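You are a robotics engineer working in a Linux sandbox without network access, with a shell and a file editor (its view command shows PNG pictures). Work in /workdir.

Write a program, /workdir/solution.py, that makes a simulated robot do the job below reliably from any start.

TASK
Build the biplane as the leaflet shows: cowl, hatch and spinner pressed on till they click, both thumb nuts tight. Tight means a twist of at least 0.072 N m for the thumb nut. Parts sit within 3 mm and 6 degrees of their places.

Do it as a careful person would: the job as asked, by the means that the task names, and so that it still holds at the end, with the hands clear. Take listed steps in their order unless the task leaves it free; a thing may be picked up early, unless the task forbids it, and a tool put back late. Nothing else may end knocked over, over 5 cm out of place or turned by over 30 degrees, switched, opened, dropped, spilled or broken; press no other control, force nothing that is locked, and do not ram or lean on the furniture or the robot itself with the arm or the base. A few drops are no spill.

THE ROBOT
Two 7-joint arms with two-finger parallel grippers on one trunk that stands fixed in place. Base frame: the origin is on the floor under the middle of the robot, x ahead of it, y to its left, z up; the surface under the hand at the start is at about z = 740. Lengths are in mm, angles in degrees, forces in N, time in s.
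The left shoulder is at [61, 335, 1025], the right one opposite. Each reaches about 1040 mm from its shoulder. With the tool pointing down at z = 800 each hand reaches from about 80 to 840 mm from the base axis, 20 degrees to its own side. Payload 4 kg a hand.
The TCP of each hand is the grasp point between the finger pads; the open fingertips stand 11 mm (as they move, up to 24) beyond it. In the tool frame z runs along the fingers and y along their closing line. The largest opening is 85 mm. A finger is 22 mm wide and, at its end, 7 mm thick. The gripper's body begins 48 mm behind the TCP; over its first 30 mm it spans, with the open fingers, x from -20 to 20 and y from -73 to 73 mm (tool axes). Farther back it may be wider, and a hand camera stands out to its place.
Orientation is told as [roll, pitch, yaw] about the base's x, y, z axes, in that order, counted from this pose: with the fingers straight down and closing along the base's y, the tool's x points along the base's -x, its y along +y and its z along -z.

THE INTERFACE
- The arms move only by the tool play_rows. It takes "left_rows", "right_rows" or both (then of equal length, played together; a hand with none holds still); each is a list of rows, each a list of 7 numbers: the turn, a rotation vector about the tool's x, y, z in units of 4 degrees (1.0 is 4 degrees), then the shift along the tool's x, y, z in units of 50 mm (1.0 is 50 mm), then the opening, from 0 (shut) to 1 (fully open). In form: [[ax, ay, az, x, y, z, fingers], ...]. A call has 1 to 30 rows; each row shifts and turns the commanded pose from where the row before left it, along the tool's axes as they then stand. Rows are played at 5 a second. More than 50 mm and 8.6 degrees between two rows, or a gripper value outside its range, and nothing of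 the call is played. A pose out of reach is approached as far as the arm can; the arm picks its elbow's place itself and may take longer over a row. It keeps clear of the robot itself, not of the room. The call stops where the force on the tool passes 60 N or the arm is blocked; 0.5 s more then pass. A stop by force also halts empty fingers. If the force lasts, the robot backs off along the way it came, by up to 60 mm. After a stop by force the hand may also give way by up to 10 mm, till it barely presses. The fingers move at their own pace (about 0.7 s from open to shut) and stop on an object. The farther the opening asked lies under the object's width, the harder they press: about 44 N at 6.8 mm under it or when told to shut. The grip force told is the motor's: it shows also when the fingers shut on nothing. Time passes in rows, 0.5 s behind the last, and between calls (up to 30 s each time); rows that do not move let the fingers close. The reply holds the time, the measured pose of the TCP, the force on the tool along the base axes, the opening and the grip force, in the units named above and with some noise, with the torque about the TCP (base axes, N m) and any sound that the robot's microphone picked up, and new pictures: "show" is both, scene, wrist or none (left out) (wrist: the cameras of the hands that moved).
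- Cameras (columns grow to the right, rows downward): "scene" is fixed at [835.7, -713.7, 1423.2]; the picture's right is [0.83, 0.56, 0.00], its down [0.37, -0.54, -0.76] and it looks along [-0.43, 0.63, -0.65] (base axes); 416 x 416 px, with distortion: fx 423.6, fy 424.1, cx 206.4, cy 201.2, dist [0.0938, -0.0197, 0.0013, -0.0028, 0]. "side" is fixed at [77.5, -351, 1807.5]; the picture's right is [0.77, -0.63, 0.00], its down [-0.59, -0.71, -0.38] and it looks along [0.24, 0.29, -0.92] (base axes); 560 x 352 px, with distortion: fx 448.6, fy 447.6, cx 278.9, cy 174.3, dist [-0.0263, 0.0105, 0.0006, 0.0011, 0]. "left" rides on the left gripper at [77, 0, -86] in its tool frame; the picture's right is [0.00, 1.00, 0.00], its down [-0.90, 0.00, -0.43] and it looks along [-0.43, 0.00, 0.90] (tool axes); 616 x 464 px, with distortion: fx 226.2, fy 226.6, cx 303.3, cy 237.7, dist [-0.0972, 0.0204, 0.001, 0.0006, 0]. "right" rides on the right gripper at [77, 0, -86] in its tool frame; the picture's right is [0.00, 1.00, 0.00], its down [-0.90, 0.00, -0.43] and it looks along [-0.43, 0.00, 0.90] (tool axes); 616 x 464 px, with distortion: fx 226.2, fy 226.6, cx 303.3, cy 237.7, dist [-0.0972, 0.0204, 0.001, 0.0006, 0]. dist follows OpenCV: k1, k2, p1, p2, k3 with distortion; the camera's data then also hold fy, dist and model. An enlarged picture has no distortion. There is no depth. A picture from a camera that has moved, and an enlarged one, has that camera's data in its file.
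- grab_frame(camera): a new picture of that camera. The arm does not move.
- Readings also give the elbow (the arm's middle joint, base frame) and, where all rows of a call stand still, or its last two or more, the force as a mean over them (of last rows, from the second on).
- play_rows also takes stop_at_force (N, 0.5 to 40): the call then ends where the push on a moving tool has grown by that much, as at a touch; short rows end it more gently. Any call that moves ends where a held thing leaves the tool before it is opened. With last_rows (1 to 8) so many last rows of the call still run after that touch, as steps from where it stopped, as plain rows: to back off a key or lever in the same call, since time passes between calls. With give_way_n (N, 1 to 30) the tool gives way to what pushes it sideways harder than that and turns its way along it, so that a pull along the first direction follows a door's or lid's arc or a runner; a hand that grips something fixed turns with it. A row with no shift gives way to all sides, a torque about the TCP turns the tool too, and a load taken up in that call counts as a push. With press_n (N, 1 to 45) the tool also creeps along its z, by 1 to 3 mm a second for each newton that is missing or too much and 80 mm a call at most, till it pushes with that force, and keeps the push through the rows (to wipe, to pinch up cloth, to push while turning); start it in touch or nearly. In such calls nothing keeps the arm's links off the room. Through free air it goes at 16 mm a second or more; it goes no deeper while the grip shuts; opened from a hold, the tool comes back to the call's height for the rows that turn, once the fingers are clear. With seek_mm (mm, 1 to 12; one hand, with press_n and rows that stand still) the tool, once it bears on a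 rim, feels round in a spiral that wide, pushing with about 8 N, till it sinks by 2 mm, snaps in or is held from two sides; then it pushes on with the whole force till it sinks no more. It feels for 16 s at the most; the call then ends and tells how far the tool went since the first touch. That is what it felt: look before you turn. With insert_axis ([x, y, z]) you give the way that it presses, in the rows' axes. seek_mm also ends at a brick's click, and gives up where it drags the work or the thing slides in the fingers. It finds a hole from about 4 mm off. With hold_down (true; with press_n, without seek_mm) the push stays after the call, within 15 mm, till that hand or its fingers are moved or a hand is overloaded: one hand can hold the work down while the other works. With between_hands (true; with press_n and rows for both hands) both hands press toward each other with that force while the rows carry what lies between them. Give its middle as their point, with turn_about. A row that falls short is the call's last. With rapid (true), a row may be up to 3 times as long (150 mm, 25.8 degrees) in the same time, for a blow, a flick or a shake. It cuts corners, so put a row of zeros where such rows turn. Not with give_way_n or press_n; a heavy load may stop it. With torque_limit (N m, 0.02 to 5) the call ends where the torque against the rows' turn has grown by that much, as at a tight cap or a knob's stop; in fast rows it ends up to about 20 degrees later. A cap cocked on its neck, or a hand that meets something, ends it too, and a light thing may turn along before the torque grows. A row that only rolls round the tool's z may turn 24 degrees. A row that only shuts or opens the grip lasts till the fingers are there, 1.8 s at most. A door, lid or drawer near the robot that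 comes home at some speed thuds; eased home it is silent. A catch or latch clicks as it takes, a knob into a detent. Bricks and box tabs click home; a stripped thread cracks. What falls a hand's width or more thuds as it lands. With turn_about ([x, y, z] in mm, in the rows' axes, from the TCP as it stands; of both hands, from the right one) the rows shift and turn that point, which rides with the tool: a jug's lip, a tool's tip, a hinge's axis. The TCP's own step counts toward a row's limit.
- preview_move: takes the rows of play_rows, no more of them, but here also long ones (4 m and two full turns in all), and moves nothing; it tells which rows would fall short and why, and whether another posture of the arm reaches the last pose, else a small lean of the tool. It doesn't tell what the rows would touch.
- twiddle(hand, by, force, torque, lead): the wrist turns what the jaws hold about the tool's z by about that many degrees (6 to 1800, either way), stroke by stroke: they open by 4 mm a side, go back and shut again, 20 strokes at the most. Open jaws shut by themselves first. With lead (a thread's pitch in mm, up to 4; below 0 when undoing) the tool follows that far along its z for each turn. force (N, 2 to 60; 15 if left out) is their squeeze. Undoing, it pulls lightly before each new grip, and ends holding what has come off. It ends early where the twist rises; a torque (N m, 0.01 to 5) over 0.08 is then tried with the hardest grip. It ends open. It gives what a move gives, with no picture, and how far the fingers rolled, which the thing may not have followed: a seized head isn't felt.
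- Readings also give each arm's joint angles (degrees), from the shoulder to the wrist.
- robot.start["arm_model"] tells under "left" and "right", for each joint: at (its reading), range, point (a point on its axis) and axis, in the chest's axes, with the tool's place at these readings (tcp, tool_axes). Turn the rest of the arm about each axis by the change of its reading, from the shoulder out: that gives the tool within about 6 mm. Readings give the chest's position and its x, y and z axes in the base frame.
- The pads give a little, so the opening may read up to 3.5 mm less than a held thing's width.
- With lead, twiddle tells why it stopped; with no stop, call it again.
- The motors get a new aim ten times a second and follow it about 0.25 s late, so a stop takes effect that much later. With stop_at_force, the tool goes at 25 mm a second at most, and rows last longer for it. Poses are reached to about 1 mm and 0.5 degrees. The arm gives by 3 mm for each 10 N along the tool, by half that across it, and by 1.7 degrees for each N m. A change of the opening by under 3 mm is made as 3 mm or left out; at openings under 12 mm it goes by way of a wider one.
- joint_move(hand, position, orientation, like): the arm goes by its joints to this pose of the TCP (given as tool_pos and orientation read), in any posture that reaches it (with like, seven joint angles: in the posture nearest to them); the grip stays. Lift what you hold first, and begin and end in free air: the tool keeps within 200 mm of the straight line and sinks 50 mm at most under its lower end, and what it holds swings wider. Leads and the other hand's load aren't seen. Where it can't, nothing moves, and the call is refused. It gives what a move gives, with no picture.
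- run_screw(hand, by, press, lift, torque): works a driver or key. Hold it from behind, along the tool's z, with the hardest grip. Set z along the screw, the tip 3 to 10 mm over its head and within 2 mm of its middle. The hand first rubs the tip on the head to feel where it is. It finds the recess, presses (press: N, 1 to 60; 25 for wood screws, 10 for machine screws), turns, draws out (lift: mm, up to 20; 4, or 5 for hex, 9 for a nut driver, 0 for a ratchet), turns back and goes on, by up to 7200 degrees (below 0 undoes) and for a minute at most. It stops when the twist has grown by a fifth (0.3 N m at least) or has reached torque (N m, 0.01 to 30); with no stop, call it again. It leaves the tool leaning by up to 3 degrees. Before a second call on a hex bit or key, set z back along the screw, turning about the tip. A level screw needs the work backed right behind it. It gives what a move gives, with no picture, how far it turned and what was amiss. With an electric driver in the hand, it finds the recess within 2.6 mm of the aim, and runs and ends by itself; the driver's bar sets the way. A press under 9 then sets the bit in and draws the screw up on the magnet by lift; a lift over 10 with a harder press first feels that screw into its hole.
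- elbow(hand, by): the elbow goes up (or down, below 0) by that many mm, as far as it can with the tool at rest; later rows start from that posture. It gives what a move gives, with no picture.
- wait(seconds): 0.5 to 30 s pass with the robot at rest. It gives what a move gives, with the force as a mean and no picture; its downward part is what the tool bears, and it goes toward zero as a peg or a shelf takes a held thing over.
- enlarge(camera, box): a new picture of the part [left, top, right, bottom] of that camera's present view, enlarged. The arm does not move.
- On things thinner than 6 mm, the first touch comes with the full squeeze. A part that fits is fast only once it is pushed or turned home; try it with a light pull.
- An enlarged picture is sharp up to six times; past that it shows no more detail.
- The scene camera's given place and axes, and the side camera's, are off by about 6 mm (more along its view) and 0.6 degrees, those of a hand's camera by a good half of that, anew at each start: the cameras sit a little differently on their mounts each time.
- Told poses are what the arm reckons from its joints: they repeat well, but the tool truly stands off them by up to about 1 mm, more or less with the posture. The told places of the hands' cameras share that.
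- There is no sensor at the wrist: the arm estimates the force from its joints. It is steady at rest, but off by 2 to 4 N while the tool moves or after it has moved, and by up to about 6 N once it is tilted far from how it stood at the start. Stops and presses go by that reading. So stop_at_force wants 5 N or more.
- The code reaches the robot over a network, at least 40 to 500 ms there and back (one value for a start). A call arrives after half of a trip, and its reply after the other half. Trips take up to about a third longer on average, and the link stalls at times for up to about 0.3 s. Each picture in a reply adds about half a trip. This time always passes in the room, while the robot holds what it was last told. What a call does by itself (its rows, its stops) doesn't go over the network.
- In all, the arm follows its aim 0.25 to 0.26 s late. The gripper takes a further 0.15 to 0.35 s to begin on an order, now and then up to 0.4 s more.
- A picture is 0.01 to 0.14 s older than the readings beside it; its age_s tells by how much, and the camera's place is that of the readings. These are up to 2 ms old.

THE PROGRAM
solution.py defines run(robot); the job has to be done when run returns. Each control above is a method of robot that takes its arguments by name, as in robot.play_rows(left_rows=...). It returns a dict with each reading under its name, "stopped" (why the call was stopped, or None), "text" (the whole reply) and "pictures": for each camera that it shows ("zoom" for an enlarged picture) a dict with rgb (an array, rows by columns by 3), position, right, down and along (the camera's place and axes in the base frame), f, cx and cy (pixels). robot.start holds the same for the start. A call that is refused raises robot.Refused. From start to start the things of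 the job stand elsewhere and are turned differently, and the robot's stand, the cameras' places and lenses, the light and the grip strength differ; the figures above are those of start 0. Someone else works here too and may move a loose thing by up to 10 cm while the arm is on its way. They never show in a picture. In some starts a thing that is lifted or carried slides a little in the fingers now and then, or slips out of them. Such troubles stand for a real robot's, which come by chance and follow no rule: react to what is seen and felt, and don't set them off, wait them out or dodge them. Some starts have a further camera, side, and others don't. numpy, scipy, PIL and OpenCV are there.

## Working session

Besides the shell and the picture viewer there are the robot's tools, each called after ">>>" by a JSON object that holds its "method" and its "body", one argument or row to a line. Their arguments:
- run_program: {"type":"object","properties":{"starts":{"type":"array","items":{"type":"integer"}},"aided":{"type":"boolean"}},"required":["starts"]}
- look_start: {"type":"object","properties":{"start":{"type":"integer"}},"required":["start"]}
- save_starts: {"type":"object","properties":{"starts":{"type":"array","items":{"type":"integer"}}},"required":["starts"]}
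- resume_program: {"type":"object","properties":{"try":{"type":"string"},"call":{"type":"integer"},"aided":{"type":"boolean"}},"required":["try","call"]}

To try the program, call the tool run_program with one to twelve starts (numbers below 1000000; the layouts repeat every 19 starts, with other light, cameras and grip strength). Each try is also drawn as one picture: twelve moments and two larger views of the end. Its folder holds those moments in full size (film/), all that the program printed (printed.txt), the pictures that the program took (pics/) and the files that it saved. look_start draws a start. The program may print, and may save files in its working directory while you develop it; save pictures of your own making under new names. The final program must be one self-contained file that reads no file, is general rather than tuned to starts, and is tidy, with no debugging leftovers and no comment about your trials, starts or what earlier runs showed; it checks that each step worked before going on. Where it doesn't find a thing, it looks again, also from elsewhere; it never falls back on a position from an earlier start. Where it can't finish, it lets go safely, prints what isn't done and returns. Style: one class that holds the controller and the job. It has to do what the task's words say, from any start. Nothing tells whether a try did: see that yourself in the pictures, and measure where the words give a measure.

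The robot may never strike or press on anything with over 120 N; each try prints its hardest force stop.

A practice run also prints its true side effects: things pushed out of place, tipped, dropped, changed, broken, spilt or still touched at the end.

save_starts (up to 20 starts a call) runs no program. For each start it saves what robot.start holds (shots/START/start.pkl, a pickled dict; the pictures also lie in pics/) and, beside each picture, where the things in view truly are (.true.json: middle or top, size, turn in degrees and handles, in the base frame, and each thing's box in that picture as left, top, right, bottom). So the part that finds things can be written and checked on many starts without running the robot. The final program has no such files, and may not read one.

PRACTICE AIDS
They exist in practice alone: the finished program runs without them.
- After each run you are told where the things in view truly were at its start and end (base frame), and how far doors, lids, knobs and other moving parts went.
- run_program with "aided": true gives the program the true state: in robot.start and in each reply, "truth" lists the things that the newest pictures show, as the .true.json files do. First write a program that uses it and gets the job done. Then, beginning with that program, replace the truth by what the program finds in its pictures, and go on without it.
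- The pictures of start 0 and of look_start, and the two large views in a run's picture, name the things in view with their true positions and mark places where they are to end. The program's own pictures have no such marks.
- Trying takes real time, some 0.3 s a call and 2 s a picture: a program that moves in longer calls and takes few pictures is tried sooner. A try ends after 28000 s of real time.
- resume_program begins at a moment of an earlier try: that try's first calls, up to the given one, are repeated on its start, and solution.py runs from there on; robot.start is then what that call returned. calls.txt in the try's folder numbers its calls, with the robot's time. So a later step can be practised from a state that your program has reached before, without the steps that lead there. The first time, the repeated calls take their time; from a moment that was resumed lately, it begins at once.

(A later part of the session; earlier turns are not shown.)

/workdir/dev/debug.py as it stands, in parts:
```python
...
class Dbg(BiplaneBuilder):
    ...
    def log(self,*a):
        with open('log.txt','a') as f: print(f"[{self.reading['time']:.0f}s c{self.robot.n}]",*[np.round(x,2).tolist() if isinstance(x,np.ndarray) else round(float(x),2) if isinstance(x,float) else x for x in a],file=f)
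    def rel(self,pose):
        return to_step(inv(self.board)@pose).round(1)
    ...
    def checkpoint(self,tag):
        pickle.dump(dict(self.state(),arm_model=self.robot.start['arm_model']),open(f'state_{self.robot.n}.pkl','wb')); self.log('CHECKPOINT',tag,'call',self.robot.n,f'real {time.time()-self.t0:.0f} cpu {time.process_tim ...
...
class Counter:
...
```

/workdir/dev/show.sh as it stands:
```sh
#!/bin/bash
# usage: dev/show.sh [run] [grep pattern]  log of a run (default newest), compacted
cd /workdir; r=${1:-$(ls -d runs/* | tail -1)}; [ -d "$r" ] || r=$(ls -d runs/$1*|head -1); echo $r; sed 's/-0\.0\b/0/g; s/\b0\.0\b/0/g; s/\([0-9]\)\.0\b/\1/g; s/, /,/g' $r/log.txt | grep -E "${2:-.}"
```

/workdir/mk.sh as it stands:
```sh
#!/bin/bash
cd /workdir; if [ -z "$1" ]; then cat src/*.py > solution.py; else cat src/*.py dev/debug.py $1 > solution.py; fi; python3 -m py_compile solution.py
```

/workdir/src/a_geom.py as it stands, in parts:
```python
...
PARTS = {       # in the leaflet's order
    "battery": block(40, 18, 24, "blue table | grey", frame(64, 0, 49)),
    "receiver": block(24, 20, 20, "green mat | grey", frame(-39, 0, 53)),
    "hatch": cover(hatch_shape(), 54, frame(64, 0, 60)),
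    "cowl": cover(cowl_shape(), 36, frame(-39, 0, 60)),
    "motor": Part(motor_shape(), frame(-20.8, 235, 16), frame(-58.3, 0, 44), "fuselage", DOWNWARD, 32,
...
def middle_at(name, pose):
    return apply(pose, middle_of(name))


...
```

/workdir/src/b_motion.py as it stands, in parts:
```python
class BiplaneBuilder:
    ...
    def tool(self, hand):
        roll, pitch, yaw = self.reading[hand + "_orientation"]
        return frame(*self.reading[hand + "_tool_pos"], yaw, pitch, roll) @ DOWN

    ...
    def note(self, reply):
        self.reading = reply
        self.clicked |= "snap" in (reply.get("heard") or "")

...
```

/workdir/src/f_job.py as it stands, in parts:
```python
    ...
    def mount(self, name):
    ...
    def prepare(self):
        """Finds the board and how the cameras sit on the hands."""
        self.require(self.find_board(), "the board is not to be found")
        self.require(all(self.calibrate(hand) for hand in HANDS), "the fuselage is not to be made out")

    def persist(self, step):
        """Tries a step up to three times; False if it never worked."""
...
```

>>> {"method": "resume_program", "body": {
  "try": "033_start139",
  "call": 720
}}

```text
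start 139: the program ran to its end; ended at 1350 s after 55 calls; force stops 0; side effects: none; picture: runs/039_start139/film.png
truly, at the start (base frame, mm): lower wing middle [643.0, 331.0, 768.0], turned -90.0 degrees; lower wing middle [563.0, -261.0, 768.0], turned -90.0 degrees; wing strut middle [576.0, 170.0, 799.0], turned -90.0 degrees; wing strut middle [576.0, -100.0, 799.0], turned -90.0 degrees; upper wing middle [643.0, -205.0, 768.0], turned -90.0 degrees; tailplane middle [564.0, 340.0, 766.0], turned -90.0 degrees; tail fin middle [646.0, 214.0, 781.0], turned -90.0 degrees; micro receiver middle [484.0, 351.0, 762.0], turned -180.0 degrees; two-cell battery middle [495.0, -244.0, 764.0], turned 165.0 degrees; nose motor middle [437.0, 270.0, 768.0], turned -90.0 degrees; small propeller middle [459.0, 370.0, 782.0], turned -90.0 degrees; thumb nut middle [531.0, -132.0, 758.0], turned 178.0 degrees; thumb nut middle [577.0, -146.0, 758.0], turned 142.0 degrees; top cowl middle [338.0, -45.0, 761.0], turned 53.0 degrees; canopy hatch middle [366.0, -197.0, 766.0], turned -116.0 degrees; spinner cone middle [419.0, -305.0, 781.0], turned -90.0 degrees
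truly, at the end (base frame, mm): lower wing middle [483.0, 114.0, 779.0], turned -89.0 degrees; lower wing middle [484.0, -39.0, 779.0], turned -90.0 degrees; wing strut middle [477.0, 146.0, 822.0], turned -89.0 degrees; wing strut middle [479.0, -71.0, 822.0], turned -90.0 degrees; upper wing middle [484.0, 38.0, 868.0], turned -89.0 degrees; tailplane middle [642.0, 39.0, 814.0], turned -89.0 degrees; tail fin middle [647.0, 38.0, 834.0], turned -89.0 degrees; nose motor middle [400.0, 36.0, 796.0], turned -89.0 degrees; small propeller middle [388.0, 36.0, 795.0], turned -90.0 degrees; thumb nut middle [399.0, -184.0, 758.0], turned 179.0 degrees; thumb nut middle [577.0, -146.0, 758.0], turned 142.0 degrees; top cowl middle [440.0, 37.0, 821.0], turned 90.0 degrees; canopy hatch middle [543.0, 38.0, 826.0], turned 90.0 degrees; spinner cone middle [375.0, 36.0, 795.0], turned -89.0 degrees; biplane fuselage middle [537.0, 38.0, 816.0], turned -89.0 degrees; biplane board middle [508.0, 35.0, 764.0], turned -90.0 degrees
```

```bash
cd /workdir; dev/show.sh "" "." | grep -v "fit.* fuselage" | cut -c1-200 | tail -n +8 | head -50
```

```text
[1281s c738] fit5 upper wing 0.96 doubt 0.09 d [0.3,0.1,0.5,-0.1,0.1,-0.1]
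[1284s c739] feed clearance 9
[1294s c745] push free left [0.6,-0.1,0.6] dF [0,1,1] w 58.1
[1298s c748] !! PATH right -0.75 3 load of 7
[1304s c751] RELEASE upper wing rel seat [-0.1,-0.9,1.3,-0.1,-0.1,0.1]
[1305s c752] fingers right 68.1 -> 68.6 0.1
[1309s c756] fit9 upper wing 0.98 doubt 0.06 d [-0.4,0.2,1.5,-1.5,-0.1,0.1]
[1309s c756] STRAIGHTEN right
[1318s c759] PLAN right strut right grip [0,3,27,47,-47,81] gap 16 from [0.3,-106.7,33,0,0,0.5] lean 60 to None 5.7s
[1329s c764] fingers right 0 -> 17.9 23.8
[1332s c766] push stopped left [0,6.2,0.4] dF [-1,-1,0] w 17.9
[1332s c766] !! PATH right -1.96 2 hand of 4
[1334s c767] !! PATH right -3.98 6 load of 10
[1338s c768] !! PATH right -1.96 4 hand of 6
[1340s c769] RELEASE right strut rel seat [0.4,1.1,-1,-1.8,-0.2,-0.4]
[1341s c770] fingers right 27.9 -> 28.1 0
[1348s c773] watch True [5,-164,222] [-0.3,-22,90.3]
[1349s c775] fit11 upper wing 0.99 doubt 0.24 d [-0.2,0,0.9,0,0.1,0.3]
[1349s c775] ==== DONE upper wing True rel seat [-0.2,-0.2,1.1,0.1,0,0.3]
```

```bash
cd /workdir && grep -h -B1 -A2 "held thing" runs/0{29,30,31,32,33}*/log.txt | grep -v "^--" | sed 's/-0\.0\b/0/g; s/\b0\.0\b/0/g; s/\([0-9]\)\.0\b/\1/g; s/, /,/g' | cut -c1-135 | head -48
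```

```text
[605s c347] fingers left 0 -> 79.6 28.5
   c351 play_rows {'stopped': 'stopped in row 10 (left hand): the held thing left the tool','heard': 'thud'}
[614s c352] !! TROUBLE propeller RuntimeError('the propeller slipped out of the fingers')
[615s c353] fingers left 6 -> 6 0
[1668s c1030] fingers right 0 -> 58 28.2
   c1033 play_rows {'stopped': 'stopped in row 16 (right hand): the held thing left the tool','heard': 'thud'}
[1676s c1034] !! TROUBLE left wing RuntimeError('the left wing slipped out of the fingers')
[1678s c1035] fingers right 6 -> 6 0
[727s c417] fingers right 0 -> 14.4 28.8
   c418 play_rows {'stopped': 'stopped in row 6 (right hand): the held thing left the tool','heard': 'thud'}
[730s c419] !! TROUBLE spinner RuntimeError('the spinner slipped out of the fingers')
[732s c420] fingers right 6 -> 6 0
[807s c457] fingers right 0 -> 13.9 28.7
   c460 play_rows {'stopped': 'stopped in row 10 (right hand): the held thing left the tool','heard': 'thud'}
[816s c461] !! TROUBLE spinner RuntimeError('the spinner slipped out of the fingers')
[834s c472] fit103 fuselage 0.96 doubt 0.11 d [-0.5,-0.4,0.5,-0.1,0.1,0]
[621s c401] fingers left 0 -> 42 29.1
   c404 play_rows {'stopped': 'stopped in row 11 (left hand): the held thing left the tool','heard': 'thud'}
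[627s c405] !! TROUBLE tailplane RuntimeError('the tailplane slipped out of the fingers')
[629s c406] fingers left 6 -> 6.1 0
   c294 play_rows {'left hand out of reach,approached as far as the arm can': 'row 5 (row 5: joint 3,7 at its end (1 is at the shoulder
   c295 play_rows {'stopped': 'stopped in row 1 (left hand): the held thing left the tool'}
[486s c296] !! NOT ARRIVED left [0.15,-1.12,-24.68,-1.01,-0.2,-0.29] None
[486s c296] fingers left 0 -> 0 32.8
[176s c116] fingers right 0 -> 17.9 23.7
   c119 play_rows {'stopped': 'stopped in row 8 (right hand): the held thing left the tool','heard': 'thud'}
[181s c120] !! TROUBLE battery RuntimeError('the battery slipped out of the fingers')
[200s c131] fit25 fuselage 0.92 doubt 0.10 d [0,0.3,-0.3,0.1,-0.1,0]
[672s c386] fingers left 0 -> 42.1 24.4
   c387 play_rows {'stopped': 'stopped in row 7 (left hand): the held thing left the tool'}
[676s c388] !! TROUBLE tailplane RuntimeError('the tailplane slipped out of the fingers')
[678s c389] fingers left 6 -> 5.9 0.2
[1178s c681] fingers right 0 -> 18 25.9
   c682 play_rows {'stopped': 'stopped in row 7 (right hand): the held thing left the tool'}
[1181s c683] !! TROUBLE right nut RuntimeError('the right nut slipped out of the fingers')
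[1183s c684] fingers right 6 -> 5.9 0
[229s c125] fingers right 0 -> 18 21.7
   c128 play_rows {'stopped': 'stopped in row 5 (right hand): the held thing left the tool','heard': 'thud'}
[234s c129] !! TROUBLE battery RuntimeError('the battery slipped out of the fingers')
[258s c141] fit24 fuselage 0.94 doubt 0.10 d [-0.7,0.2,0.2,0,0,0]
[1082s c591] fingers left 0 -> 4.1 18.5
   c594 play_rows {'stopped': 'stopped in row 8 (left hand): the held thing left the tool','heard': 'thud'}
[1088s c595] !! TROUBLE fin RuntimeError('the fin slipped out of the fingers')
[1112s c607] fit95 fuselage 0.92 doubt 0.18 d [0.2,0.2,0.5,-0.1,0,-0.1]
[607s c378] fit76 tailplane 0.96 doubt 0.08 d [0.8,0.6,-1.1,0,0.1,-0.3]
   c379 play_rows {'stopped': 'stopped in row 2 (left hand): the held thing left the tool'}
[611s c380] !! TROUBLE tailplane RuntimeError('the tailplane slipped out of the fingers')
[612s c381] fingers left 6 -> 6.1 0.1grep: runs/032*/log.txt: No such file or directory
```

```bash
cd /workdir && cat > dev/drop.py <<'EOF'
class Drop(Dbg):
    todrop={}; armed=None
    def insert(self,hand,plan):
        n=self.held[hand].name
        if n in self.todrop: self.armed=self.todrop.pop(n)
        try: return super().insert(hand,plan)
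        finally: self.armed=None
    def play(self,hand,rows,goal,**o):
        if self.armed is not None and hand in self.held and len(rows)>5:
            k=min(int(self.armed*len(rows)),len(rows)-2,20); self.armed=None; w=min(1,(self.held[hand].width+12)/85)
            rows=[list(r) for r in rows[:k+3]]
            for r in rows[k:]: r[6]=w
            self.note(self.robot.play_rows(**{hand+'_rows':rows+[[0]*6+[w]]*3}))
            self.log('DROPPED',self.held[hand].name,'row',k,'at',self.rel(self.tool(hand))[:3].round())
            self.note(self.robot.play_rows(**{hand+'_rows':[[0]*7]*5})); self.aim[hand]=self.tool(hand)
            name,held,_=self.held.pop(hand); self.lost[name]=middle_at(name,self.tool(hand)@held)
            raise RuntimeError(f'the {name} was dropped for a test')
        return super().play(hand,rows,goal,**o)
def run(robot):
    s=int(os.getcwd().split('start')[-1]); rng=np.random.default_rng(s)
    pickle.dump(robot.start['pictures'],open('wide.pkl','wb')); b=Drop(Counter(robot))
    b.todrop={n:rng.uniform(0.05,0.9) for n in PARTS if rng.random()<0.25}; b.maxtrouble=5
    try:
        b.prepare()
        for n in PARTS:
            if PARTS[n].onto in PARTS and PARTS[n].onto not in b.mounted: continue
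            b.ntrouble=0
            try: ok=b.mount(n)
            except KeyError: ok=False
            if not ok: print('FAILED',n); b.log('FAILED',n); b.persist(b.recover)
        b.persist(b.clear_hands)
        print('left:',[n for n in PARTS if n not in b.mounted])
    finally: b.checkpoint('end')
EOF
./mk.sh dev/drop.py
```

```text
(no output)
```

>>> {"method": "run_program", "body": {
  "starts": [152,153,154,155,156,157,158,159,160,161,162,163]
}}

```text
start 152: the program ran to its end; ended at 4303 s after 2266 calls; force stops 0; side effects: none; picture: runs/040_start152/film.png
truly, at the start (base frame, mm): lower wing middle [543.0, 231.0, 768.0], turned -90.0 degrees; lower wing middle [463.0, -361.0, 768.0], turned -90.0 degrees; wing strut middle [476.0, 70.0, 799.0], turned -90.0 degrees; wing strut middle [476.0, -200.0, 799.0], turned -90.0 degrees; upper wing middle [543.0, -305.0, 768.0], turned -90.0 degrees; tailplane middle [464.0, 240.0, 766.0], turned -90.0 degrees; tail fin middle [546.0, 114.0, 781.0], turned -90.0 degrees; micro receiver middle [249.0, 130.0, 762.0], turned 160.0 degrees; two-cell battery middle [358.0, -392.0, 764.0], turned -167.0 degrees; nose motor middle [337.0, 170.0, 768.0], turned -90.0 degrees; small propeller middle [359.0, 270.0, 782.0], turned -90.0 degrees; thumb nut middle [276.0, -262.0, 758.0], turned 121.0 degrees; thumb nut middle [285.0, -307.0, 758.0], turned 47.0 degrees; top cowl middle [555.0, 23.0, 761.0], turned -97.0 degrees; canopy hatch middle [378.0, -231.0, 766.0], turned -68.0 degrees; spinner cone middle [319.0, -405.0, 781.0], turned -90.0 degrees
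truly, at the end (base frame, mm): lower wing middle [384.0, 13.0, 779.0], turned -90.0 degrees; lower wing middle [385.0, -140.0, 779.0], turned -90.0 degrees; wing strut middle [380.0, 45.0, 822.0], turned -90.0 degrees; wing strut middle [380.0, -172.0, 822.0], turned 90.0 degrees; upper wing middle [385.0, -64.0, 868.0], turned -90.0 degrees; tailplane middle [543.0, -63.0, 814.0], turned -89.0 degrees; tail fin middle [548.0, -64.0, 834.0], turned -89.0 degrees; micro receiver middle [341.0, -64.0, 815.0], turned -90.0 degrees; two-cell battery middle [444.0, -64.0, 813.0], turned -90.0 degrees; nose motor middle [300.0, -64.0, 796.0], turned -90.0 degrees; small propeller middle [281.0, 97.0, 759.0], turned -90.0 degrees; thumb nut middle [379.0, -40.0, 878.0], turned -31.0 degrees; thumb nut middle [379.0, -88.0, 878.0], turned -61.0 degrees; top cowl middle [340.0, -64.0, 821.0], turned -90.0 degrees; canopy hatch middle [443.0, -64.0, 826.0], turned 90.0 degrees; spinner cone middle [317.0, -403.0, 759.0], turned -87.0 degrees
battery: the battery was dropped for a test
receiver: the receiver was dropped for a test
propeller: the propeller does not go home
The propeller is not to be found.
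FAILED propeller
spinner: the spinner is not where it was
The spinner is not to be found.
FAILED spinner
right strut: the right strut was dropped for a test
right strut: no hand can get at the right strut
right nut: the right nut was dropped for a test
left: ['propeller', 'spinner']

start 153: the program ran to its end; ended at 2714 s after 1445 calls; force stops 0; side effects: biplane wing upper is still touched; picture: runs/040_start153/film.png
truly, at the start (base frame, mm): lower wing middle [593.0, 282.0, 768.0], turned -90.0 degrees; lower wing middle [513.0, -311.0, 768.0], turned -90.0 degrees; wing strut middle [526.0, 120.0, 799.0], turned -90.0 degrees; wing strut middle [526.0, -150.0, 799.0], turned -90.0 degrees; upper wing middle [593.0, -255.0, 768.0], turned -90.0 degrees; tailplane middle [514.0, 290.0, 766.0], turned -90.0 degrees; tail fin middle [595.0, 164.0, 781.0], turned -90.0 degrees; micro receiver middle [367.0, 322.0, 762.0], turned -94.0 degrees; two-cell battery middle [310.0, -184.0, 764.0], turned -42.0 degrees; nose motor middle [387.0, 220.0, 768.0], turned -90.0 degrees; small propeller middle [409.0, 320.0, 782.0], turned -90.0 degrees; thumb nut middle [458.0, -301.0, 758.0], turned 127.0 degrees; thumb nut middle [408.0, -364.0, 758.0], turned 174.0 degrees; top cowl middle [347.0, -110.0, 761.0], turned 33.0 degrees; canopy hatch middle [389.0, -184.0, 766.0], turned -116.0 degrees; spinner cone middle [369.0, -355.0, 781.0], turned -90.0 degrees
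truly, at the end (base frame, mm): lower wing middle [437.0, 64.0, 779.0], turned -92.0 degrees; lower wing middle [435.0, -92.0, 779.0], turned -90.0 degrees; wing strut middle [434.0, 97.0, 822.0], turned -92.0 degrees; wing strut middle [430.0, -125.0, 822.0], turned -90.0 degrees; upper wing middle [287.0, 72.0, 760.0], turned -143.0 degrees; tailplane middle [592.0, -13.0, 814.0], turned -90.0 degrees; tail fin middle [598.0, -13.0, 834.0], turned -90.0 degrees; micro receiver middle [391.0, -14.0, 815.0], turned 90.0 degrees; two-cell battery middle [493.0, -14.0, 813.0], turned -90.0 degrees; nose motor middle [350.0, -14.0, 796.0], turned -90.0 degrees; small propeller middle [338.0, -14.0, 795.0], turned -90.0 degrees; thumb nut middle [391.0, -253.0, 758.0], turned 148.0 degrees; thumb nut middle [328.0, 130.0, 758.0], turned 19.0 degrees; top cowl middle [391.0, -14.0, 821.0], turned 90.0 degrees; canopy hatch middle [494.0, -14.0, 826.0], turned -90.0 degrees; spinner cone middle [325.0, -14.0, 795.0], turned -90.0 degrees
receiver: the receiver is not where it was
hatch: the hatch was dropped for a test
fin: the fin was dropped for a test
left wing: the left wing was dropped for a test
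left nut: the left nut was dropped for a test
The left nut is not to be found.
FAILED left nut
right nut: the upper wing is not to be seen in its place
right nut: the upper wing is not to be seen in its place
right nut: the upper wing is not to be seen in its place
right nut: the upper wing is not to be seen in its place
right nut: the upper wing is not to be seen in its place
FAILED right nut
left: ['left nut', 'right nut']

start 154: the program ran to its end; ended at 4554 s after 2136 calls; force stops 0; side effects: none; picture: runs/040_start154/film.png
truly, at the start (base frame, mm): lower wing middle [593.0, 231.0, 768.0], turned -90.0 degrees; lower wing middle [513.0, -361.0, 768.0], turned -90.0 degrees; wing strut middle [526.0, 70.0, 799.0], turned -90.0 degrees; wing strut middle [526.0, -200.0, 799.0], turned -90.0 degrees; upper wing middle [593.0, -305.0, 768.0], turned -90.0 degrees; tailplane middle [514.0, 240.0, 766.0], turned -90.0 degrees; tail fin middle [596.0, 114.0, 781.0], turned -90.0 degrees; micro receiver middle [464.0, 243.0, 762.0], turned -99.0 degrees; two-cell battery middle [445.0, -238.0, 764.0], turned 111.0 degrees; nose motor middle [387.0, 170.0, 768.0], turned -90.0 degrees; small propeller middle [409.0, 270.0, 782.0], turned -90.0 degrees; thumb nut middle [500.0, -244.0, 758.0], turned 62.0 degrees; thumb nut middle [295.0, -221.0, 758.0], turned 51.0 degrees; top cowl middle [525.0, 143.0, 761.0], turned -97.0 degrees; canopy hatch middle [326.0, -342.0, 766.0], turned -170.0 degrees; spinner cone middle [369.0, -405.0, 781.0], turned -90.0 degrees
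truly, at the end (base frame, mm): lower wing middle [433.0, 14.0, 779.0], turned -89.0 degrees; lower wing middle [433.0, -141.0, 780.0], turned -92.0 degrees; wing strut middle [427.0, 46.0, 822.0], turned -88.0 degrees; wing strut middle [427.0, -174.0, 822.0], turned -91.0 degrees; upper wing middle [261.0, 41.0, 751.0], turned -83.0 degrees; tailplane middle [593.0, -62.0, 815.0], turned -90.0 degrees; tail fin middle [337.0, 105.0, 754.0], turned 136.0 degrees; nose motor middle [-218.0, 13.0, 57.0], turned 168.0 degrees; small propeller middle [409.0, 270.0, 782.0], turned -90.0 degrees; thumb nut middle [370.0, -305.0, 758.0], turned 63.0 degrees; thumb nut middle [295.0, -221.0, 758.0], turned 51.0 degrees; top cowl middle [391.0, -63.0, 821.0], turned 91.0 degrees; canopy hatch middle [494.0, -62.0, 826.0], turned -90.0 degrees; spinner cone middle [367.0, -405.0, 760.0], turned -90.0 degrees; trailing edge strip middle [680.0, -578.0, 755.0], turned 6.0 degrees; top spar middle [683.0, -630.0, 756.0], turned 0.0 degrees
hatch: the hatch was dropped for a test
motor: the motor was dropped for a test
The motor is not to be found.
FAILED motor
tailplane: the tailplane was dropped for a test
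tailplane: no hand can get at the tailplane
tailplane: no hand can get at the tailplane
fin: the fingers missed the fin
FAILED fin
left strut: the left strut was dropped for a test
left strut: the hands cannot meet to turn the left strut over
upper wing: the upper wing was dropped for a test
FAILED upper wing
left: ['motor', 'propeller', 'spinner', 'fin', 'upper wing', 'left nut', 'right nut']

start 155: the program ran to its end; ended at 3468 s after 1933 calls; force stops 0; side effects: none; picture: runs/040_start155/film.png
truly, at the start (base frame, mm): lower wing middle [593.0, 332.0, 768.0], turned -90.0 degrees; lower wing middle [513.0, -261.0, 768.0], turned -90.0 degrees; wing strut middle [526.0, 170.0, 799.0], turned -90.0 degrees; wing strut middle [526.0, -100.0, 799.0], turned -90.0 degrees; upper wing middle [593.0, -205.0, 768.0], turned -90.0 degrees; tailplane middle [514.0, 340.0, 766.0], turned -90.0 degrees; tail fin middle [595.0, 214.0, 781.0], turned -90.0 degrees; micro receiver middle [367.0, 323.0, 762.0], turned 7.0 degrees; two-cell battery middle [466.0, -109.0, 764.0], turned -52.0 degrees; nose motor middle [387.0, 270.0, 768.0], turned -90.0 degrees; small propeller middle [409.0, 370.0, 782.0], turned -90.0 degrees; thumb nut middle [332.0, -195.0, 758.0], turned -56.0 degrees; thumb nut middle [369.0, -325.0, 758.0], turned 12.0 degrees; top cowl middle [330.0, 90.0, 761.0], turned -98.0 degrees; canopy hatch middle [393.0, -157.0, 766.0], turned -158.0 degrees; spinner cone middle [369.0, -305.0, 781.0], turned -90.0 degrees
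truly, at the end (base frame, mm): lower wing middle [375.0, 53.0, 762.0], turned -92.0 degrees; lower wing middle [508.0, -286.0, 765.0], turned -155.0 degrees; wing strut middle [330.0, 175.0, 766.0], turned -90.0 degrees; wing strut middle [526.0, -101.0, 799.0], turned -90.0 degrees; upper wing middle [592.0, -205.0, 771.0], turned -90.0 degrees; tailplane middle [531.0, -30.0, 814.0], turned -87.0 degrees; tail fin middle [537.0, -30.0, 834.0], turned -87.0 degrees; micro receiver middle [330.0, -42.0, 815.0], turned 93.0 degrees; two-cell battery middle [432.0, -36.0, 813.0], turned 93.0 degrees; nose motor middle [429.0, 108.0, 763.0], turned 115.0 degrees; small propeller middle [409.0, 369.0, 782.0], turned -90.0 degrees; thumb nut middle [332.0, -196.0, 758.0], turned -56.0 degrees; thumb nut middle [370.0, -326.0, 758.0], turned 12.0 degrees; top cowl middle [330.0, -42.0, 821.0], turned -87.0 degrees; canopy hatch middle [432.0, -36.0, 826.0], turned 93.0 degrees; spinner cone middle [368.0, -308.0, 759.0], turned -92.0 degrees
motor: the motor was dropped for a test
The motor is not to be found.
FAILED motor
left wing: the left wing does not go home
right wing: the right wing was dropped for a test
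right wing: the fuselage is not to be seen in its place
right wing: the right wing is not where it was
right wing: the right wing is not home yet
right wing: the fuselage is not to be seen in its place
right wing: the right wing slipped out of the fingers
FAILED right wing
left strut: the left wing is not to be seen in its place
left strut: the left wing is not to be seen in its place
left strut: the left wing is not to be seen in its place
left strut: the left wing is not to be seen in its place
left strut: the left wing is not to be seen in its place
FAILED left strut
upper wing: the fuselage is not to be seen in its place
upper wing: the fuselage is not to be seen in its place
upper wing: the fuselage is not to be seen in its place
upper wing: the fuselage is not to be seen in its place
upper wing: the fuselage is not to be seen in its place
FAILED upper wing
left: ['motor', 'propeller', 'spinner', 'right wing', 'left strut', 'right strut', 'upper wing', 'left nut', 'right nut']

start 156: the program ran to its end; ended at 3425 s after 1828 calls; force stops 0; side effects: none; picture: runs/040_start156/film.png
truly, at the start (base frame, mm): lower wing middle [593.0, 432.0, 768.0], turned -90.0 degrees; lower wing middle [513.0, -161.0, 768.0], turned -90.0 degrees; wing strut middle [526.0, 270.0, 799.0], turned -90.0 degrees; wing strut middle [526.0, 0.0, 799.0], turned -90.0 degrees; upper wing middle [593.0, -105.0, 768.0], turned -90.0 degrees; tailplane middle [514.0, 440.0, 766.0], turned -90.0 degrees; tail fin middle [595.0, 314.0, 781.0], turned -90.0 degrees; micro receiver middle [279.0, 226.0, 762.0], turned -15.0 degrees; two-cell battery middle [423.0, -78.0, 764.0], turned 139.0 degrees; nose motor middle [387.0, 370.0, 768.0], turned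 -90.0 degrees; small propeller middle [409.0, 470.0, 782.0], turned -90.0 degrees; thumb nut middle [252.0, -63.0, 746.0], turned 169.0 degrees; thumb nut middle [469.0, -48.0, 758.0], turned -7.0 degrees; top cowl middle [447.0, 533.0, 761.0], turned -117.0 degrees; canopy hatch middle [317.0, -166.0, 766.0], turned 100.0 degrees; spinner cone middle [369.0, -205.0, 781.0], turned -90.0 degrees
truly, at the end (base frame, mm): lower wing middle [431.0, 182.0, 777.0], turned -98.0 degrees; lower wing middle [527.0, -138.0, 768.0], turned -87.0 degrees; wing strut middle [330.0, -45.0, 766.0], turned -89.0 degrees; wing strut middle [527.0, 0.0, 799.0], turned -90.0 degrees; upper wing middle [596.0, -103.0, 768.0], turned -90.0 degrees; tailplane middle [563.0, 153.0, 771.0], turned 102.0 degrees; tail fin middle [583.0, 157.0, 766.0], turned 100.0 degrees; micro receiver middle [376.0, 106.0, 815.0], turned 82.0 degrees; two-cell battery middle [478.0, 91.0, 813.0], turned -98.0 degrees; nose motor middle [336.0, 112.0, 796.0], turned -98.0 degrees; small propeller middle [324.0, 114.0, 795.0], turned -98.0 degrees; thumb nut middle [252.0, -63.0, 746.0], turned 169.0 degrees; thumb nut middle [392.0, -105.0, 758.0], turned -6.0 degrees; top cowl middle [376.0, 106.0, 821.0], turned -98.0 degrees; canopy hatch middle [478.0, 91.0, 826.0], turned 82.0 degrees; spinner cone middle [311.0, 116.0, 795.0], turned -97.0 degrees
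battery: the battery was dropped for a test
receiver: the receiver was dropped for a test
spinner: the spinner is not where it was
spinner: the spinner is not where it was
spinner: the spinner was dropped for a test
left wing: the left wing was dropped for a test
left wing: the hands cannot meet to turn the left wing over
right wing: the right wing does not sit in its place
right wing: the fuselage is not to be seen in its place
right wing: the fuselage is not to be seen in its place
right wing: the fuselage is not to be seen in its place
right wing: the right wing slipped out of the fingers
right wing: the fuselage is not to be seen in its place
right wing: the right wing slipped out of the fingers
FAILED right wing
left strut: the left wing is not to be seen in its place
left strut: the arm did not get to the plane
left strut: the arm did not get to the plane
left strut: the fingers met something on their way to the left strut
left strut: the left wing is not to be seen in its place
FAILED left strut
upper wing: the fuselage is not to be seen in its place
upper wing: the fuselage is not to be seen in its place
upper wing: the fuselage is not to be seen in its place
upper wing: the fuselage is not to be seen in its place
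upper wing: the fuselage is not to be seen in its place
FAILED upper wing
left: ['right wing', 'left strut', 'right strut', 'upper wing', 'left nut', 'right nut']

start 157: the program ran to its end; ended at 3935 s after 2376 calls; force stops 0; side effects: none; picture: runs/040_start157/film.png
truly, at the start (base frame, mm): lower wing middle [543.0, 331.0, 768.0], turned -90.0 degrees; lower wing middle [463.0, -261.0, 768.0], turned -90.0 degrees; wing strut middle [476.0, 170.0, 799.0], turned -90.0 degrees; wing strut middle [476.0, -100.0, 799.0], turned -90.0 degrees; upper wing middle [543.0, -205.0, 768.0], turned -90.0 degrees; tailplane middle [464.0, 340.0, 766.0], turned -90.0 degrees; tail fin middle [546.0, 214.0, 781.0], turned -90.0 degrees; micro receiver middle [246.0, 133.0, 762.0], turned -151.0 degrees; two-cell battery middle [348.0, -123.0, 764.0], turned -121.0 degrees; nose motor middle [337.0, 270.0, 768.0], turned -90.0 degrees; small propeller middle [359.0, 370.0, 782.0], turned -90.0 degrees; thumb nut middle [297.0, -298.0, 758.0], turned -140.0 degrees; thumb nut middle [253.0, -305.0, 758.0], turned 144.0 degrees; top cowl middle [274.0, 286.0, 761.0], turned 4.0 degrees; canopy hatch middle [248.0, -225.0, 766.0], turned -142.0 degrees; spinner cone middle [319.0, -305.0, 781.0], turned -90.0 degrees
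truly, at the end (base frame, mm): lower wing middle [384.0, 114.0, 779.0], turned -90.0 degrees; lower wing middle [385.0, -40.0, 779.0], turned -90.0 degrees; wing strut middle [379.0, 146.0, 822.0], turned -90.0 degrees; wing strut middle [380.0, -72.0, 822.0], turned -90.0 degrees; upper wing middle [384.0, 37.0, 868.0], turned -90.0 degrees; tailplane middle [542.0, 38.0, 814.0], turned -90.0 degrees; tail fin middle [676.0, 215.0, 753.0], turned -85.0 degrees; micro receiver middle [340.0, 36.0, 815.0], turned -90.0 degrees; two-cell battery middle [443.0, 37.0, 813.0], turned -89.0 degrees; nose motor middle [299.0, 36.0, 796.0], turned -89.0 degrees; small propeller middle [283.0, 180.0, 759.0], turned -32.0 degrees; thumb nut middle [379.0, 61.0, 878.0], turned -131.0 degrees; thumb nut middle [412.0, -5.0, 758.0], turned -116.0 degrees; top cowl middle [340.0, 36.0, 821.0], turned -89.0 degrees; canopy hatch middle [443.0, 37.0, 826.0], turned -89.0 degrees; spinner cone middle [274.0, 36.0, 795.0], turned -88.0 degrees
cowl: the cowl was dropped for a test
propeller: the propeller was dropped for a test
propeller: it found no way there; nothing moved
The propeller is not to be found.
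FAILED propeller
spinner: it found no way there; nothing moved
fin: the fin was dropped for a test
fin: no hand can get at the fin
fin: no hand can get at the fin
fin: no hand can get at the fin
The fin is not to be found.
FAILED fin
right nut: the right nut was dropped for a test
The right nut is not to be found.
FAILED right nut
left: ['propeller', 'fin', 'right nut']

start 158: the program ran to its end; ended at 2381 s after 1219 calls; force stops 0; side effects: none; picture: runs/040_start158/film.png
truly, at the start (base frame, mm): lower wing middle [643.0, 332.0, 768.0], turned -90.0 degrees; lower wing middle [563.0, -261.0, 768.0], turned -90.0 degrees; wing strut middle [576.0, 170.0, 799.0], turned -90.0 degrees; wing strut middle [576.0, -100.0, 799.0], turned -90.0 degrees; upper wing middle [643.0, -205.0, 768.0], turned -90.0 degrees; tailplane middle [564.0, 340.0, 766.0], turned -90.0 degrees; tail fin middle [645.0, 214.0, 781.0], turned -90.0 degrees; micro receiver middle [484.0, 351.0, 762.0], turned -180.0 degrees; two-cell battery middle [495.0, -244.0, 764.0], turned 165.0 degrees; nose motor middle [437.0, 270.0, 768.0], turned -90.0 degrees; small propeller middle [459.0, 370.0, 782.0], turned -90.0 degrees; thumb nut middle [531.0, -132.0, 758.0], turned 178.0 degrees; thumb nut middle [577.0, -146.0, 758.0], turned 142.0 degrees; top cowl middle [338.0, -45.0, 761.0], turned 53.0 degrees; canopy hatch middle [366.0, -197.0, 766.0], turned -116.0 degrees; spinner cone middle [419.0, -305.0, 781.0], turned -90.0 degrees
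truly, at the end (base frame, mm): lower wing middle [483.0, 113.0, 779.0], turned -90.0 degrees; lower wing middle [483.0, -39.0, 779.0], turned -90.0 degrees; wing strut middle [478.0, 146.0, 822.0], turned -90.0 degrees; wing strut middle [477.0, -72.0, 822.0], turned -90.0 degrees; upper wing middle [483.0, 37.0, 868.0], turned -90.0 degrees; tailplane middle [641.0, 37.0, 814.0], turned -91.0 degrees; tail fin middle [719.0, 43.0, 742.0], turned -128.0 degrees; micro receiver middle [439.0, 37.0, 815.0], turned 90.0 degrees; nose motor middle [399.0, 37.0, 796.0], turned -90.0 degrees; small propeller middle [387.0, 37.0, 795.0], turned -90.0 degrees; thumb nut middle [478.0, 61.0, 878.0], turned 87.0 degrees; thumb nut middle [478.0, 13.0, 878.0], turned 95.0 degrees; top cowl middle [439.0, 37.0, 821.0], turned -90.0 degrees; canopy hatch middle [542.0, 37.0, 826.0], turned 90.0 degrees; spinner cone middle [374.0, 37.0, 795.0], turned -89.0 degrees; trailing edge strip middle [730.0, -477.0, 755.0], turned 6.0 degrees
battery: the battery slipped out of the fingers
fin: the fin was dropped for a test
fin: no hand can get at the fin
fin: no hand can get at the fin
fin: no hand can get at the fin
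fin: no hand can get at the fin
FAILED fin
right wing: the right wing was dropped for a test
right wing: the fingers missed the right wing
right wing: the right wing slipped out of the fingers
left strut: the left strut was dropped for a test
right strut: the right strut was dropped for a test
left: ['fin']

start 159: the program ran to its end; ended at 3118 s after 1255 calls; force stops 0; side effects: none; picture: runs/040_start159/film.png
truly, at the start (base frame, mm): lower wing middle [593.0, 381.0, 768.0], turned -90.0 degrees; lower wing middle [513.0, -211.0, 768.0], turned -90.0 degrees; wing strut middle [526.0, 220.0, 799.0], turned -90.0 degrees; wing strut middle [526.0, -50.0, 799.0], turned -90.0 degrees; upper wing middle [593.0, -155.0, 768.0], turned -90.0 degrees; tailplane middle [514.0, 390.0, 766.0], turned -90.0 degrees; tail fin middle [596.0, 264.0, 781.0], turned -90.0 degrees; micro receiver middle [325.0, 185.0, 762.0], turned -71.0 degrees; two-cell battery middle [302.0, -80.0, 764.0], turned -29.0 degrees; nose motor middle [387.0, 320.0, 768.0], turned -90.0 degrees; small propeller middle [409.0, 420.0, 782.0], turned -90.0 degrees; thumb nut middle [299.0, -235.0, 758.0], turned -162.0 degrees; thumb nut middle [676.0, -176.0, 746.0], turned -81.0 degrees; top cowl middle [436.0, 500.0, 760.0], turned -30.0 degrees; canopy hatch middle [319.0, -184.0, 766.0], turned -97.0 degrees; spinner cone middle [369.0, -255.0, 781.0], turned -90.0 degrees
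truly, at the end (base frame, mm): lower wing middle [434.0, 165.0, 779.0], turned -89.0 degrees; lower wing middle [436.0, 11.0, 780.0], turned -89.0 degrees; wing strut middle [428.0, 197.0, 822.0], turned -89.0 degrees; wing strut middle [431.0, -21.0, 823.0], turned -89.0 degrees; upper wing middle [435.0, 89.0, 868.0], turned -89.0 degrees; tailplane middle [592.0, 91.0, 815.0], turned -89.0 degrees; tail fin middle [573.0, 301.0, 754.0], turned 95.0 degrees; micro receiver middle [391.0, 88.0, 815.0], turned 91.0 degrees; two-cell battery middle [494.0, 89.0, 813.0], turned 91.0 degrees; nose motor middle [350.0, 87.0, 796.0], turned -89.0 degrees; small propeller middle [338.0, 86.0, 795.0], turned -89.0 degrees; thumb nut middle [429.0, 112.0, 878.0], turned 0.0 degrees; thumb nut middle [430.0, 64.0, 879.0], turned 59.0 degrees; top cowl middle [391.0, 87.0, 821.0], turned -90.0 degrees; canopy hatch middle [494.0, 89.0, 826.0], turned 90.0 degrees; spinner cone middle [325.0, 86.0, 795.0], turned -89.0 degrees
fin: the fin was dropped for a test
FAILED fin
left wing: the left wing was dropped for a test
right wing: the right wing was dropped for a test
left nut: the fingers missed the left nut
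left: ['fin']

start 160: the program ran to its end; ended at 5991 s after 3161 calls; force stops 16, the hardest at 92 N; side effects: biplane wing upper is still touched; biplane nut is still touched; picture: runs/040_start160/film.png
truly, at the start (base frame, mm): lower wing middle [643.0, 332.0, 768.0], turned -90.0 degrees; lower wing middle [563.0, -261.0, 768.0], turned -90.0 degrees; wing strut middle [576.0, 170.0, 799.0], turned -90.0 degrees; wing strut middle [576.0, -100.0, 799.0], turned -90.0 degrees; upper wing middle [643.0, -205.0, 768.0], turned -90.0 degrees; tailplane middle [564.0, 340.0, 766.0], turned -90.0 degrees; tail fin middle [645.0, 214.0, 781.0], turned -90.0 degrees; micro receiver middle [331.0, 244.0, 762.0], turned 57.0 degrees; two-cell battery middle [378.0, -260.0, 764.0], turned 170.0 degrees; nose motor middle [437.0, 270.0, 768.0], turned -90.0 degrees; small propeller middle [459.0, 370.0, 782.0], turned -90.0 degrees; thumb nut middle [369.0, -129.0, 758.0], turned -152.0 degrees; thumb nut middle [510.0, -143.0, 758.0], turned -171.0 degrees; top cowl middle [370.0, 189.0, 761.0], turned -66.0 degrees; canopy hatch middle [450.0, -110.0, 766.0], turned -63.0 degrees; spinner cone middle [419.0, -305.0, 781.0], turned -90.0 degrees
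truly, at the end (base frame, mm): lower wing middle [413.0, -83.0, 779.0], turned -92.0 degrees; lower wing middle [565.0, -262.0, 768.0], turned -90.0 degrees; wing strut middle [480.0, -185.0, 756.0], turned -180.0 degrees; wing strut middle [563.0, -140.0, 760.0], turned 74.0 degrees; upper wing middle [409.0, -162.0, 868.0], turned -93.0 degrees; tailplane middle [611.0, 185.0, 761.0], turned -79.0 degrees; tail fin middle [707.0, 211.0, 767.0], turned -90.0 degrees; micro receiver middle [365.0, -159.0, 815.0], turned -94.0 degrees; two-cell battery middle [468.0, -165.0, 813.0], turned 87.0 degrees; nose motor middle [325.0, -156.0, 796.0], turned -93.0 degrees; small propeller middle [313.0, -155.0, 795.0], turned -94.0 degrees; thumb nut middle [405.0, -137.0, 878.0], turned 163.0 degrees; thumb nut middle [399.0, -184.0, 887.0], turned 75.0 degrees; top cowl middle [365.0, -159.0, 821.0], turned 86.0 degrees; canopy hatch middle [468.0, -165.0, 826.0], turned 86.0 degrees; spinner cone middle [300.0, -154.0, 795.0], turned -93.0 degrees
on the tool passed its limit at 76 N (the readings are from after the stop); the commanded pose is now the measured one
right nut: the right arm was stopped in row 5 (right hand): the force on the tool passed its limit at 66 N (the readings are from after the stop); the commanded pose is now the measured one
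right nut: the right arm was stopped in row 5 (right hand): the force on the tool passed its limit at 64 N (the readings are from after the stop); the commanded pose is now the measured one
right nut: the right arm was stopped in row 5 (right hand): the force on the tool passed its limit at 65 N (the readings are from after the stop); the commanded pose is now the measured one
right nut: the right arm was stopped in row 5 (right hand): the force on the tool passed its limit at 66 N (the readings are from after the stop); the commanded pose is now the measured one
right nut: the right arm was stopped in row 6 (right hand): the force on the tool passed its limit at 78 N (the readings are from after the stop); the commanded pose is now the measured one
right nut: the right arm was stopped in row 5 (right hand): the force on the tool passed its limit at 79 N (the readings are from after the stop); the commanded pose is now the measured one
FAILED right nut
recover: the right arm was stopped in row 5 (right hand): the force on the tool passed its limit at 63 N (the readings are from after the stop); the commanded pose is now the measured one
recover: the right arm was stopped in row 5 (right hand): the force on the tool passed its limit at 60 N (the readings are from after the stop); the commanded pose is now the measured one
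recover: the right arm was stopped in row 6 (right hand): the force on the tool passed its limit at 66 N (the readings are from after the stop); the commanded pose is now the measured one
clear_hands: the right arm was stopped in row 5 (right hand): the force on the tool passed its limit at 76 N (the readings are from after the stop); the commanded pose is now the measured one
clear_hands: the right arm was stopped in row 5 (right hand): the force on the tool passed its limit at 60 N (the readings are from after the stop); the commanded pose is now the measured one
clear_hands: the right arm was stopped in row 5 (right hand): the force on the tool passed its limit at 60 N (the readings are from after the stop); the commanded pose is now the measured one
left: ['tailplane', 'fin', 'right wing', 'left strut', 'right strut', 'right nut']

start 161: the program ran to its end; ended at 3243 s after 1598 calls; force stops 1, the hardest at 60 N; side effects: none; picture: runs/040_start161/film.png
truly, at the start (base frame, mm): lower wing middle [593.0, 232.0, 768.0], turned -90.0 degrees; lower wing middle [513.0, -361.0, 768.0], turned -90.0 degrees; wing strut middle [526.0, 70.0, 799.0], turned -90.0 degrees; wing strut middle [526.0, -200.0, 799.0], turned -90.0 degrees; upper wing middle [593.0, -305.0, 768.0], turned -90.0 degrees; tailplane middle [514.0, 240.0, 766.0], turned -90.0 degrees; tail fin middle [595.0, 114.0, 781.0], turned -90.0 degrees; micro receiver middle [468.0, 250.0, 762.0], turned 85.0 degrees; two-cell battery middle [422.0, -212.0, 764.0], turned 170.0 degrees; nose motor middle [387.0, 170.0, 768.0], turned -90.0 degrees; small propeller middle [409.0, 270.0, 782.0], turned -90.0 degrees; thumb nut middle [309.0, -252.0, 758.0], turned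 -141.0 degrees; thumb nut middle [302.0, -340.0, 758.0], turned 157.0 degrees; top cowl middle [412.0, 328.0, 761.0], turned 35.0 degrees; canopy hatch middle [445.0, -277.0, 766.0], turned 15.0 degrees; spinner cone middle [369.0, -405.0, 781.0], turned -90.0 degrees
truly, at the end (base frame, mm): lower wing middle [459.0, 32.0, 756.0], turned -55.0 degrees; lower wing middle [434.0, -142.0, 779.0], turned -92.0 degrees; wing strut middle [527.0, 70.0, 799.0], turned -90.0 degrees; wing strut middle [427.0, -174.0, 822.0], turned -92.0 degrees; upper wing middle [436.0, -66.0, 868.0], turned -92.0 degrees; tailplane middle [594.0, -67.0, 815.0], turned -91.0 degrees; tail fin middle [599.0, -68.0, 835.0], turned -91.0 degrees; micro receiver middle [392.0, -65.0, 815.0], turned -91.0 degrees; two-cell battery middle [495.0, -66.0, 813.0], turned -91.0 degrees; nose motor middle [428.0, -6.0, 763.0], turned 11.0 degrees; small propeller middle [410.0, 270.0, 782.0], turned -90.0 degrees; thumb nut middle [431.0, -41.0, 879.0], turned 123.0 degrees; thumb nut middle [431.0, -89.0, 879.0], turned 114.0 degrees; top cowl middle [392.0, -65.0, 821.0], turned 90.0 degrees; canopy hatch middle [495.0, -66.0, 826.0], turned -91.0 degrees; spinner cone middle [369.0, -404.0, 759.0], turned -88.0 degrees
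battery: the battery slipped out of the fingers
hatch: the hatch was dropped for a test
motor: the motor was dropped for a test
The motor is not to be found.
FAILED motor
left wing: the left arm was stopped in row 5 (left hand): the force on the tool passed its limit at 60 N (the readings are from after the stop); the commanded pose is now the measured one
left wing: the fuselage is not to be seen in its place
left wing: the left wing slipped out of the fingers
left wing: the left wing is unclear in the fingers
left wing: the left wing is not to be seen on the plane
left wing: the left wing is not where it was
FAILED left wing
upper wing: the upper wing was dropped for a test
left: ['motor', 'propeller', 'spinner', 'left wing', 'left strut']

start 162: the program ran to its end; ended at 3341 s after 1793 calls; force stops 0; side effects: none; picture: runs/040_start162/film.png
truly, at the start (base frame, mm): lower wing middle [743.0, 332.0, 768.0], turned -90.0 degrees; lower wing middle [663.0, -261.0, 768.0], turned -90.0 degrees; wing strut middle [676.0, 170.0, 799.0], turned -90.0 degrees; wing strut middle [676.0, -100.0, 799.0], turned -90.0 degrees; upper wing middle [743.0, -205.0, 768.0], turned -90.0 degrees; tailplane middle [664.0, 340.0, 766.0], turned -90.0 degrees; tail fin middle [745.0, 214.0, 781.0], turned -90.0 degrees; micro receiver middle [453.0, 335.0, 762.0], turned -71.0 degrees; two-cell battery middle [544.0, -219.0, 764.0], turned 99.0 degrees; nose motor middle [537.0, 270.0, 768.0], turned -90.0 degrees; small propeller middle [559.0, 370.0, 782.0], turned -90.0 degrees; thumb nut middle [490.0, -198.0, 758.0], turned -64.0 degrees; thumb nut middle [453.0, -116.0, 758.0], turned -145.0 degrees; top cowl middle [439.0, -34.0,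 761.0], turned -14.0 degrees; canopy hatch middle [436.0, -276.0, 766.0], turned -14.0 degrees; spinner cone middle [519.0, -305.0, 781.0], turned -90.0 degrees
truly, at the end (base frame, mm): lower wing middle [583.0, 113.0, 779.0], turned -90.0 degrees; lower wing middle [583.0, -40.0, 779.0], turned -90.0 degrees; wing strut middle [577.0, 145.0, 822.0], turned -90.0 degrees; wing strut middle [578.0, -72.0, 822.0], turned -90.0 degrees; upper wing middle [582.0, 36.0, 868.0], turned -90.0 degrees; tailplane middle [664.0, 341.0, 766.0], turned -93.0 degrees; tail fin middle [745.0, 213.0, 781.0], turned -90.0 degrees; micro receiver middle [539.0, 36.0, 815.0], turned -90.0 degrees; two-cell battery middle [642.0, 37.0, 813.0], turned -90.0 degrees; nose motor middle [480.0, 216.0, 764.0], turned 90.0 degrees; small propeller middle [558.0, 370.0, 782.0], turned -90.0 degrees; thumb nut middle [578.0, 13.0, 878.0], turned 72.0 degrees; thumb nut middle [578.0, 61.0, 878.0], turned -143.0 degrees; top cowl middle [539.0, 37.0, 821.0], turned -90.0 degrees; canopy hatch middle [642.0, 37.0, 826.0], turned -90.0 degrees; spinner cone middle [517.0, -303.0, 759.0], turned -88.0 degrees
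battery: the battery was dropped for a test
battery: the battery is not where it was
cowl: the cowl was dropped for a test
motor: the motor was dropped for a test
The motor is not to be found.
FAILED motor
tailplane: the tailplane was dropped for a test
tailplane: the arm did not get to the plane
tailplane: the arm did not get to the plane
tailplane: the arm did not get to the plane
tailplane: the arm did not get to the plane
FAILED tailplane
left wing: the left wing was dropped for a test
left nut: the left nut was dropped for a test
left: ['motor', 'propeller', 'spinner', 'tailplane', 'fin']

start 163: the program ran to its end; ended at 2782 s after 1428 calls; force stops 0; side effects: none; picture: runs/040_start163/film.png
truly, at the start (base frame, mm): lower wing middle [543.0, 332.0, 768.0], turned -90.0 degrees; lower wing middle [463.0, -261.0, 768.0], turned -90.0 degrees; wing strut middle [476.0, 170.0, 799.0], turned -90.0 degrees; wing strut middle [476.0, -100.0, 799.0], turned -90.0 degrees; upper wing middle [543.0, -205.0, 768.0], turned -90.0 degrees; tailplane middle [464.0, 340.0, 766.0], turned -90.0 degrees; tail fin middle [545.0, 214.0, 781.0], turned -90.0 degrees; micro receiver middle [402.0, 363.0, 762.0], turned -84.0 degrees; two-cell battery middle [277.0, -244.0, 764.0], turned 69.0 degrees; nose motor middle [337.0, 270.0, 768.0], turned -90.0 degrees; small propeller middle [359.0, 370.0, 782.0], turned -90.0 degrees; thumb nut middle [200.0, -291.0, 746.0], turned 159.0 degrees; thumb nut middle [383.0, -107.0, 758.0], turned -26.0 degrees; top cowl middle [265.0, 174.0, 761.0], turned -17.0 degrees; canopy hatch middle [282.0, -177.0, 766.0], turned 115.0 degrees; spinner cone middle [319.0, -305.0, 781.0], turned -90.0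 degrees
truly, at the end (base frame, mm): lower wing middle [384.0, 115.0, 779.0], turned -89.0 degrees; lower wing middle [385.0, -38.0, 780.0], turned -89.0 degrees; wing strut middle [378.0, 147.0, 822.0], turned -90.0 degrees; wing strut middle [381.0, -70.0, 823.0], turned -90.0 degrees; upper wing middle [385.0, 39.0, 868.0], turned 90.0 degrees; tailplane middle [543.0, 41.0, 815.0], turned -89.0 degrees; tail fin middle [548.0, 41.0, 835.0], turned -89.0 degrees; micro receiver middle [341.0, 38.0, 815.0], turned 91.0 degrees; two-cell battery middle [443.0, 40.0, 813.0], turned -89.0 degrees; nose motor middle [300.0, 37.0, 796.0], turned -89.0 degrees; small propeller middle [288.0, 36.0, 796.0], turned -88.0 degrees; thumb nut middle [200.0, -291.0, 746.0], turned 159.0 degrees; thumb nut middle [341.0, -204.0, 758.0], turned -26.0 degrees; top cowl middle [341.0, 38.0, 821.0], turned 91.0 degrees; canopy hatch middle [444.0, 40.0, 826.0], turned 91.0 degrees; spinner cone middle [275.0, 36.0, 796.0], turned -89.0 degrees
receiver: the receiver was dropped for a test
cowl: the cowl was dropped for a test
cowl: the cowl is not where it was
propeller: the propeller was dropped for a test
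upper wing: the upper wing was dropped for a test
upper wing: the fingers missed the upper wing
upper wing: the fingers missed the upper wing
upper wing: a strut is not in its slot in the upper wing
upper wing: a strut is not in its slot in the upper wing
FAILED upper wing
left: ['upper wing', 'left nut', 'right nut']
```

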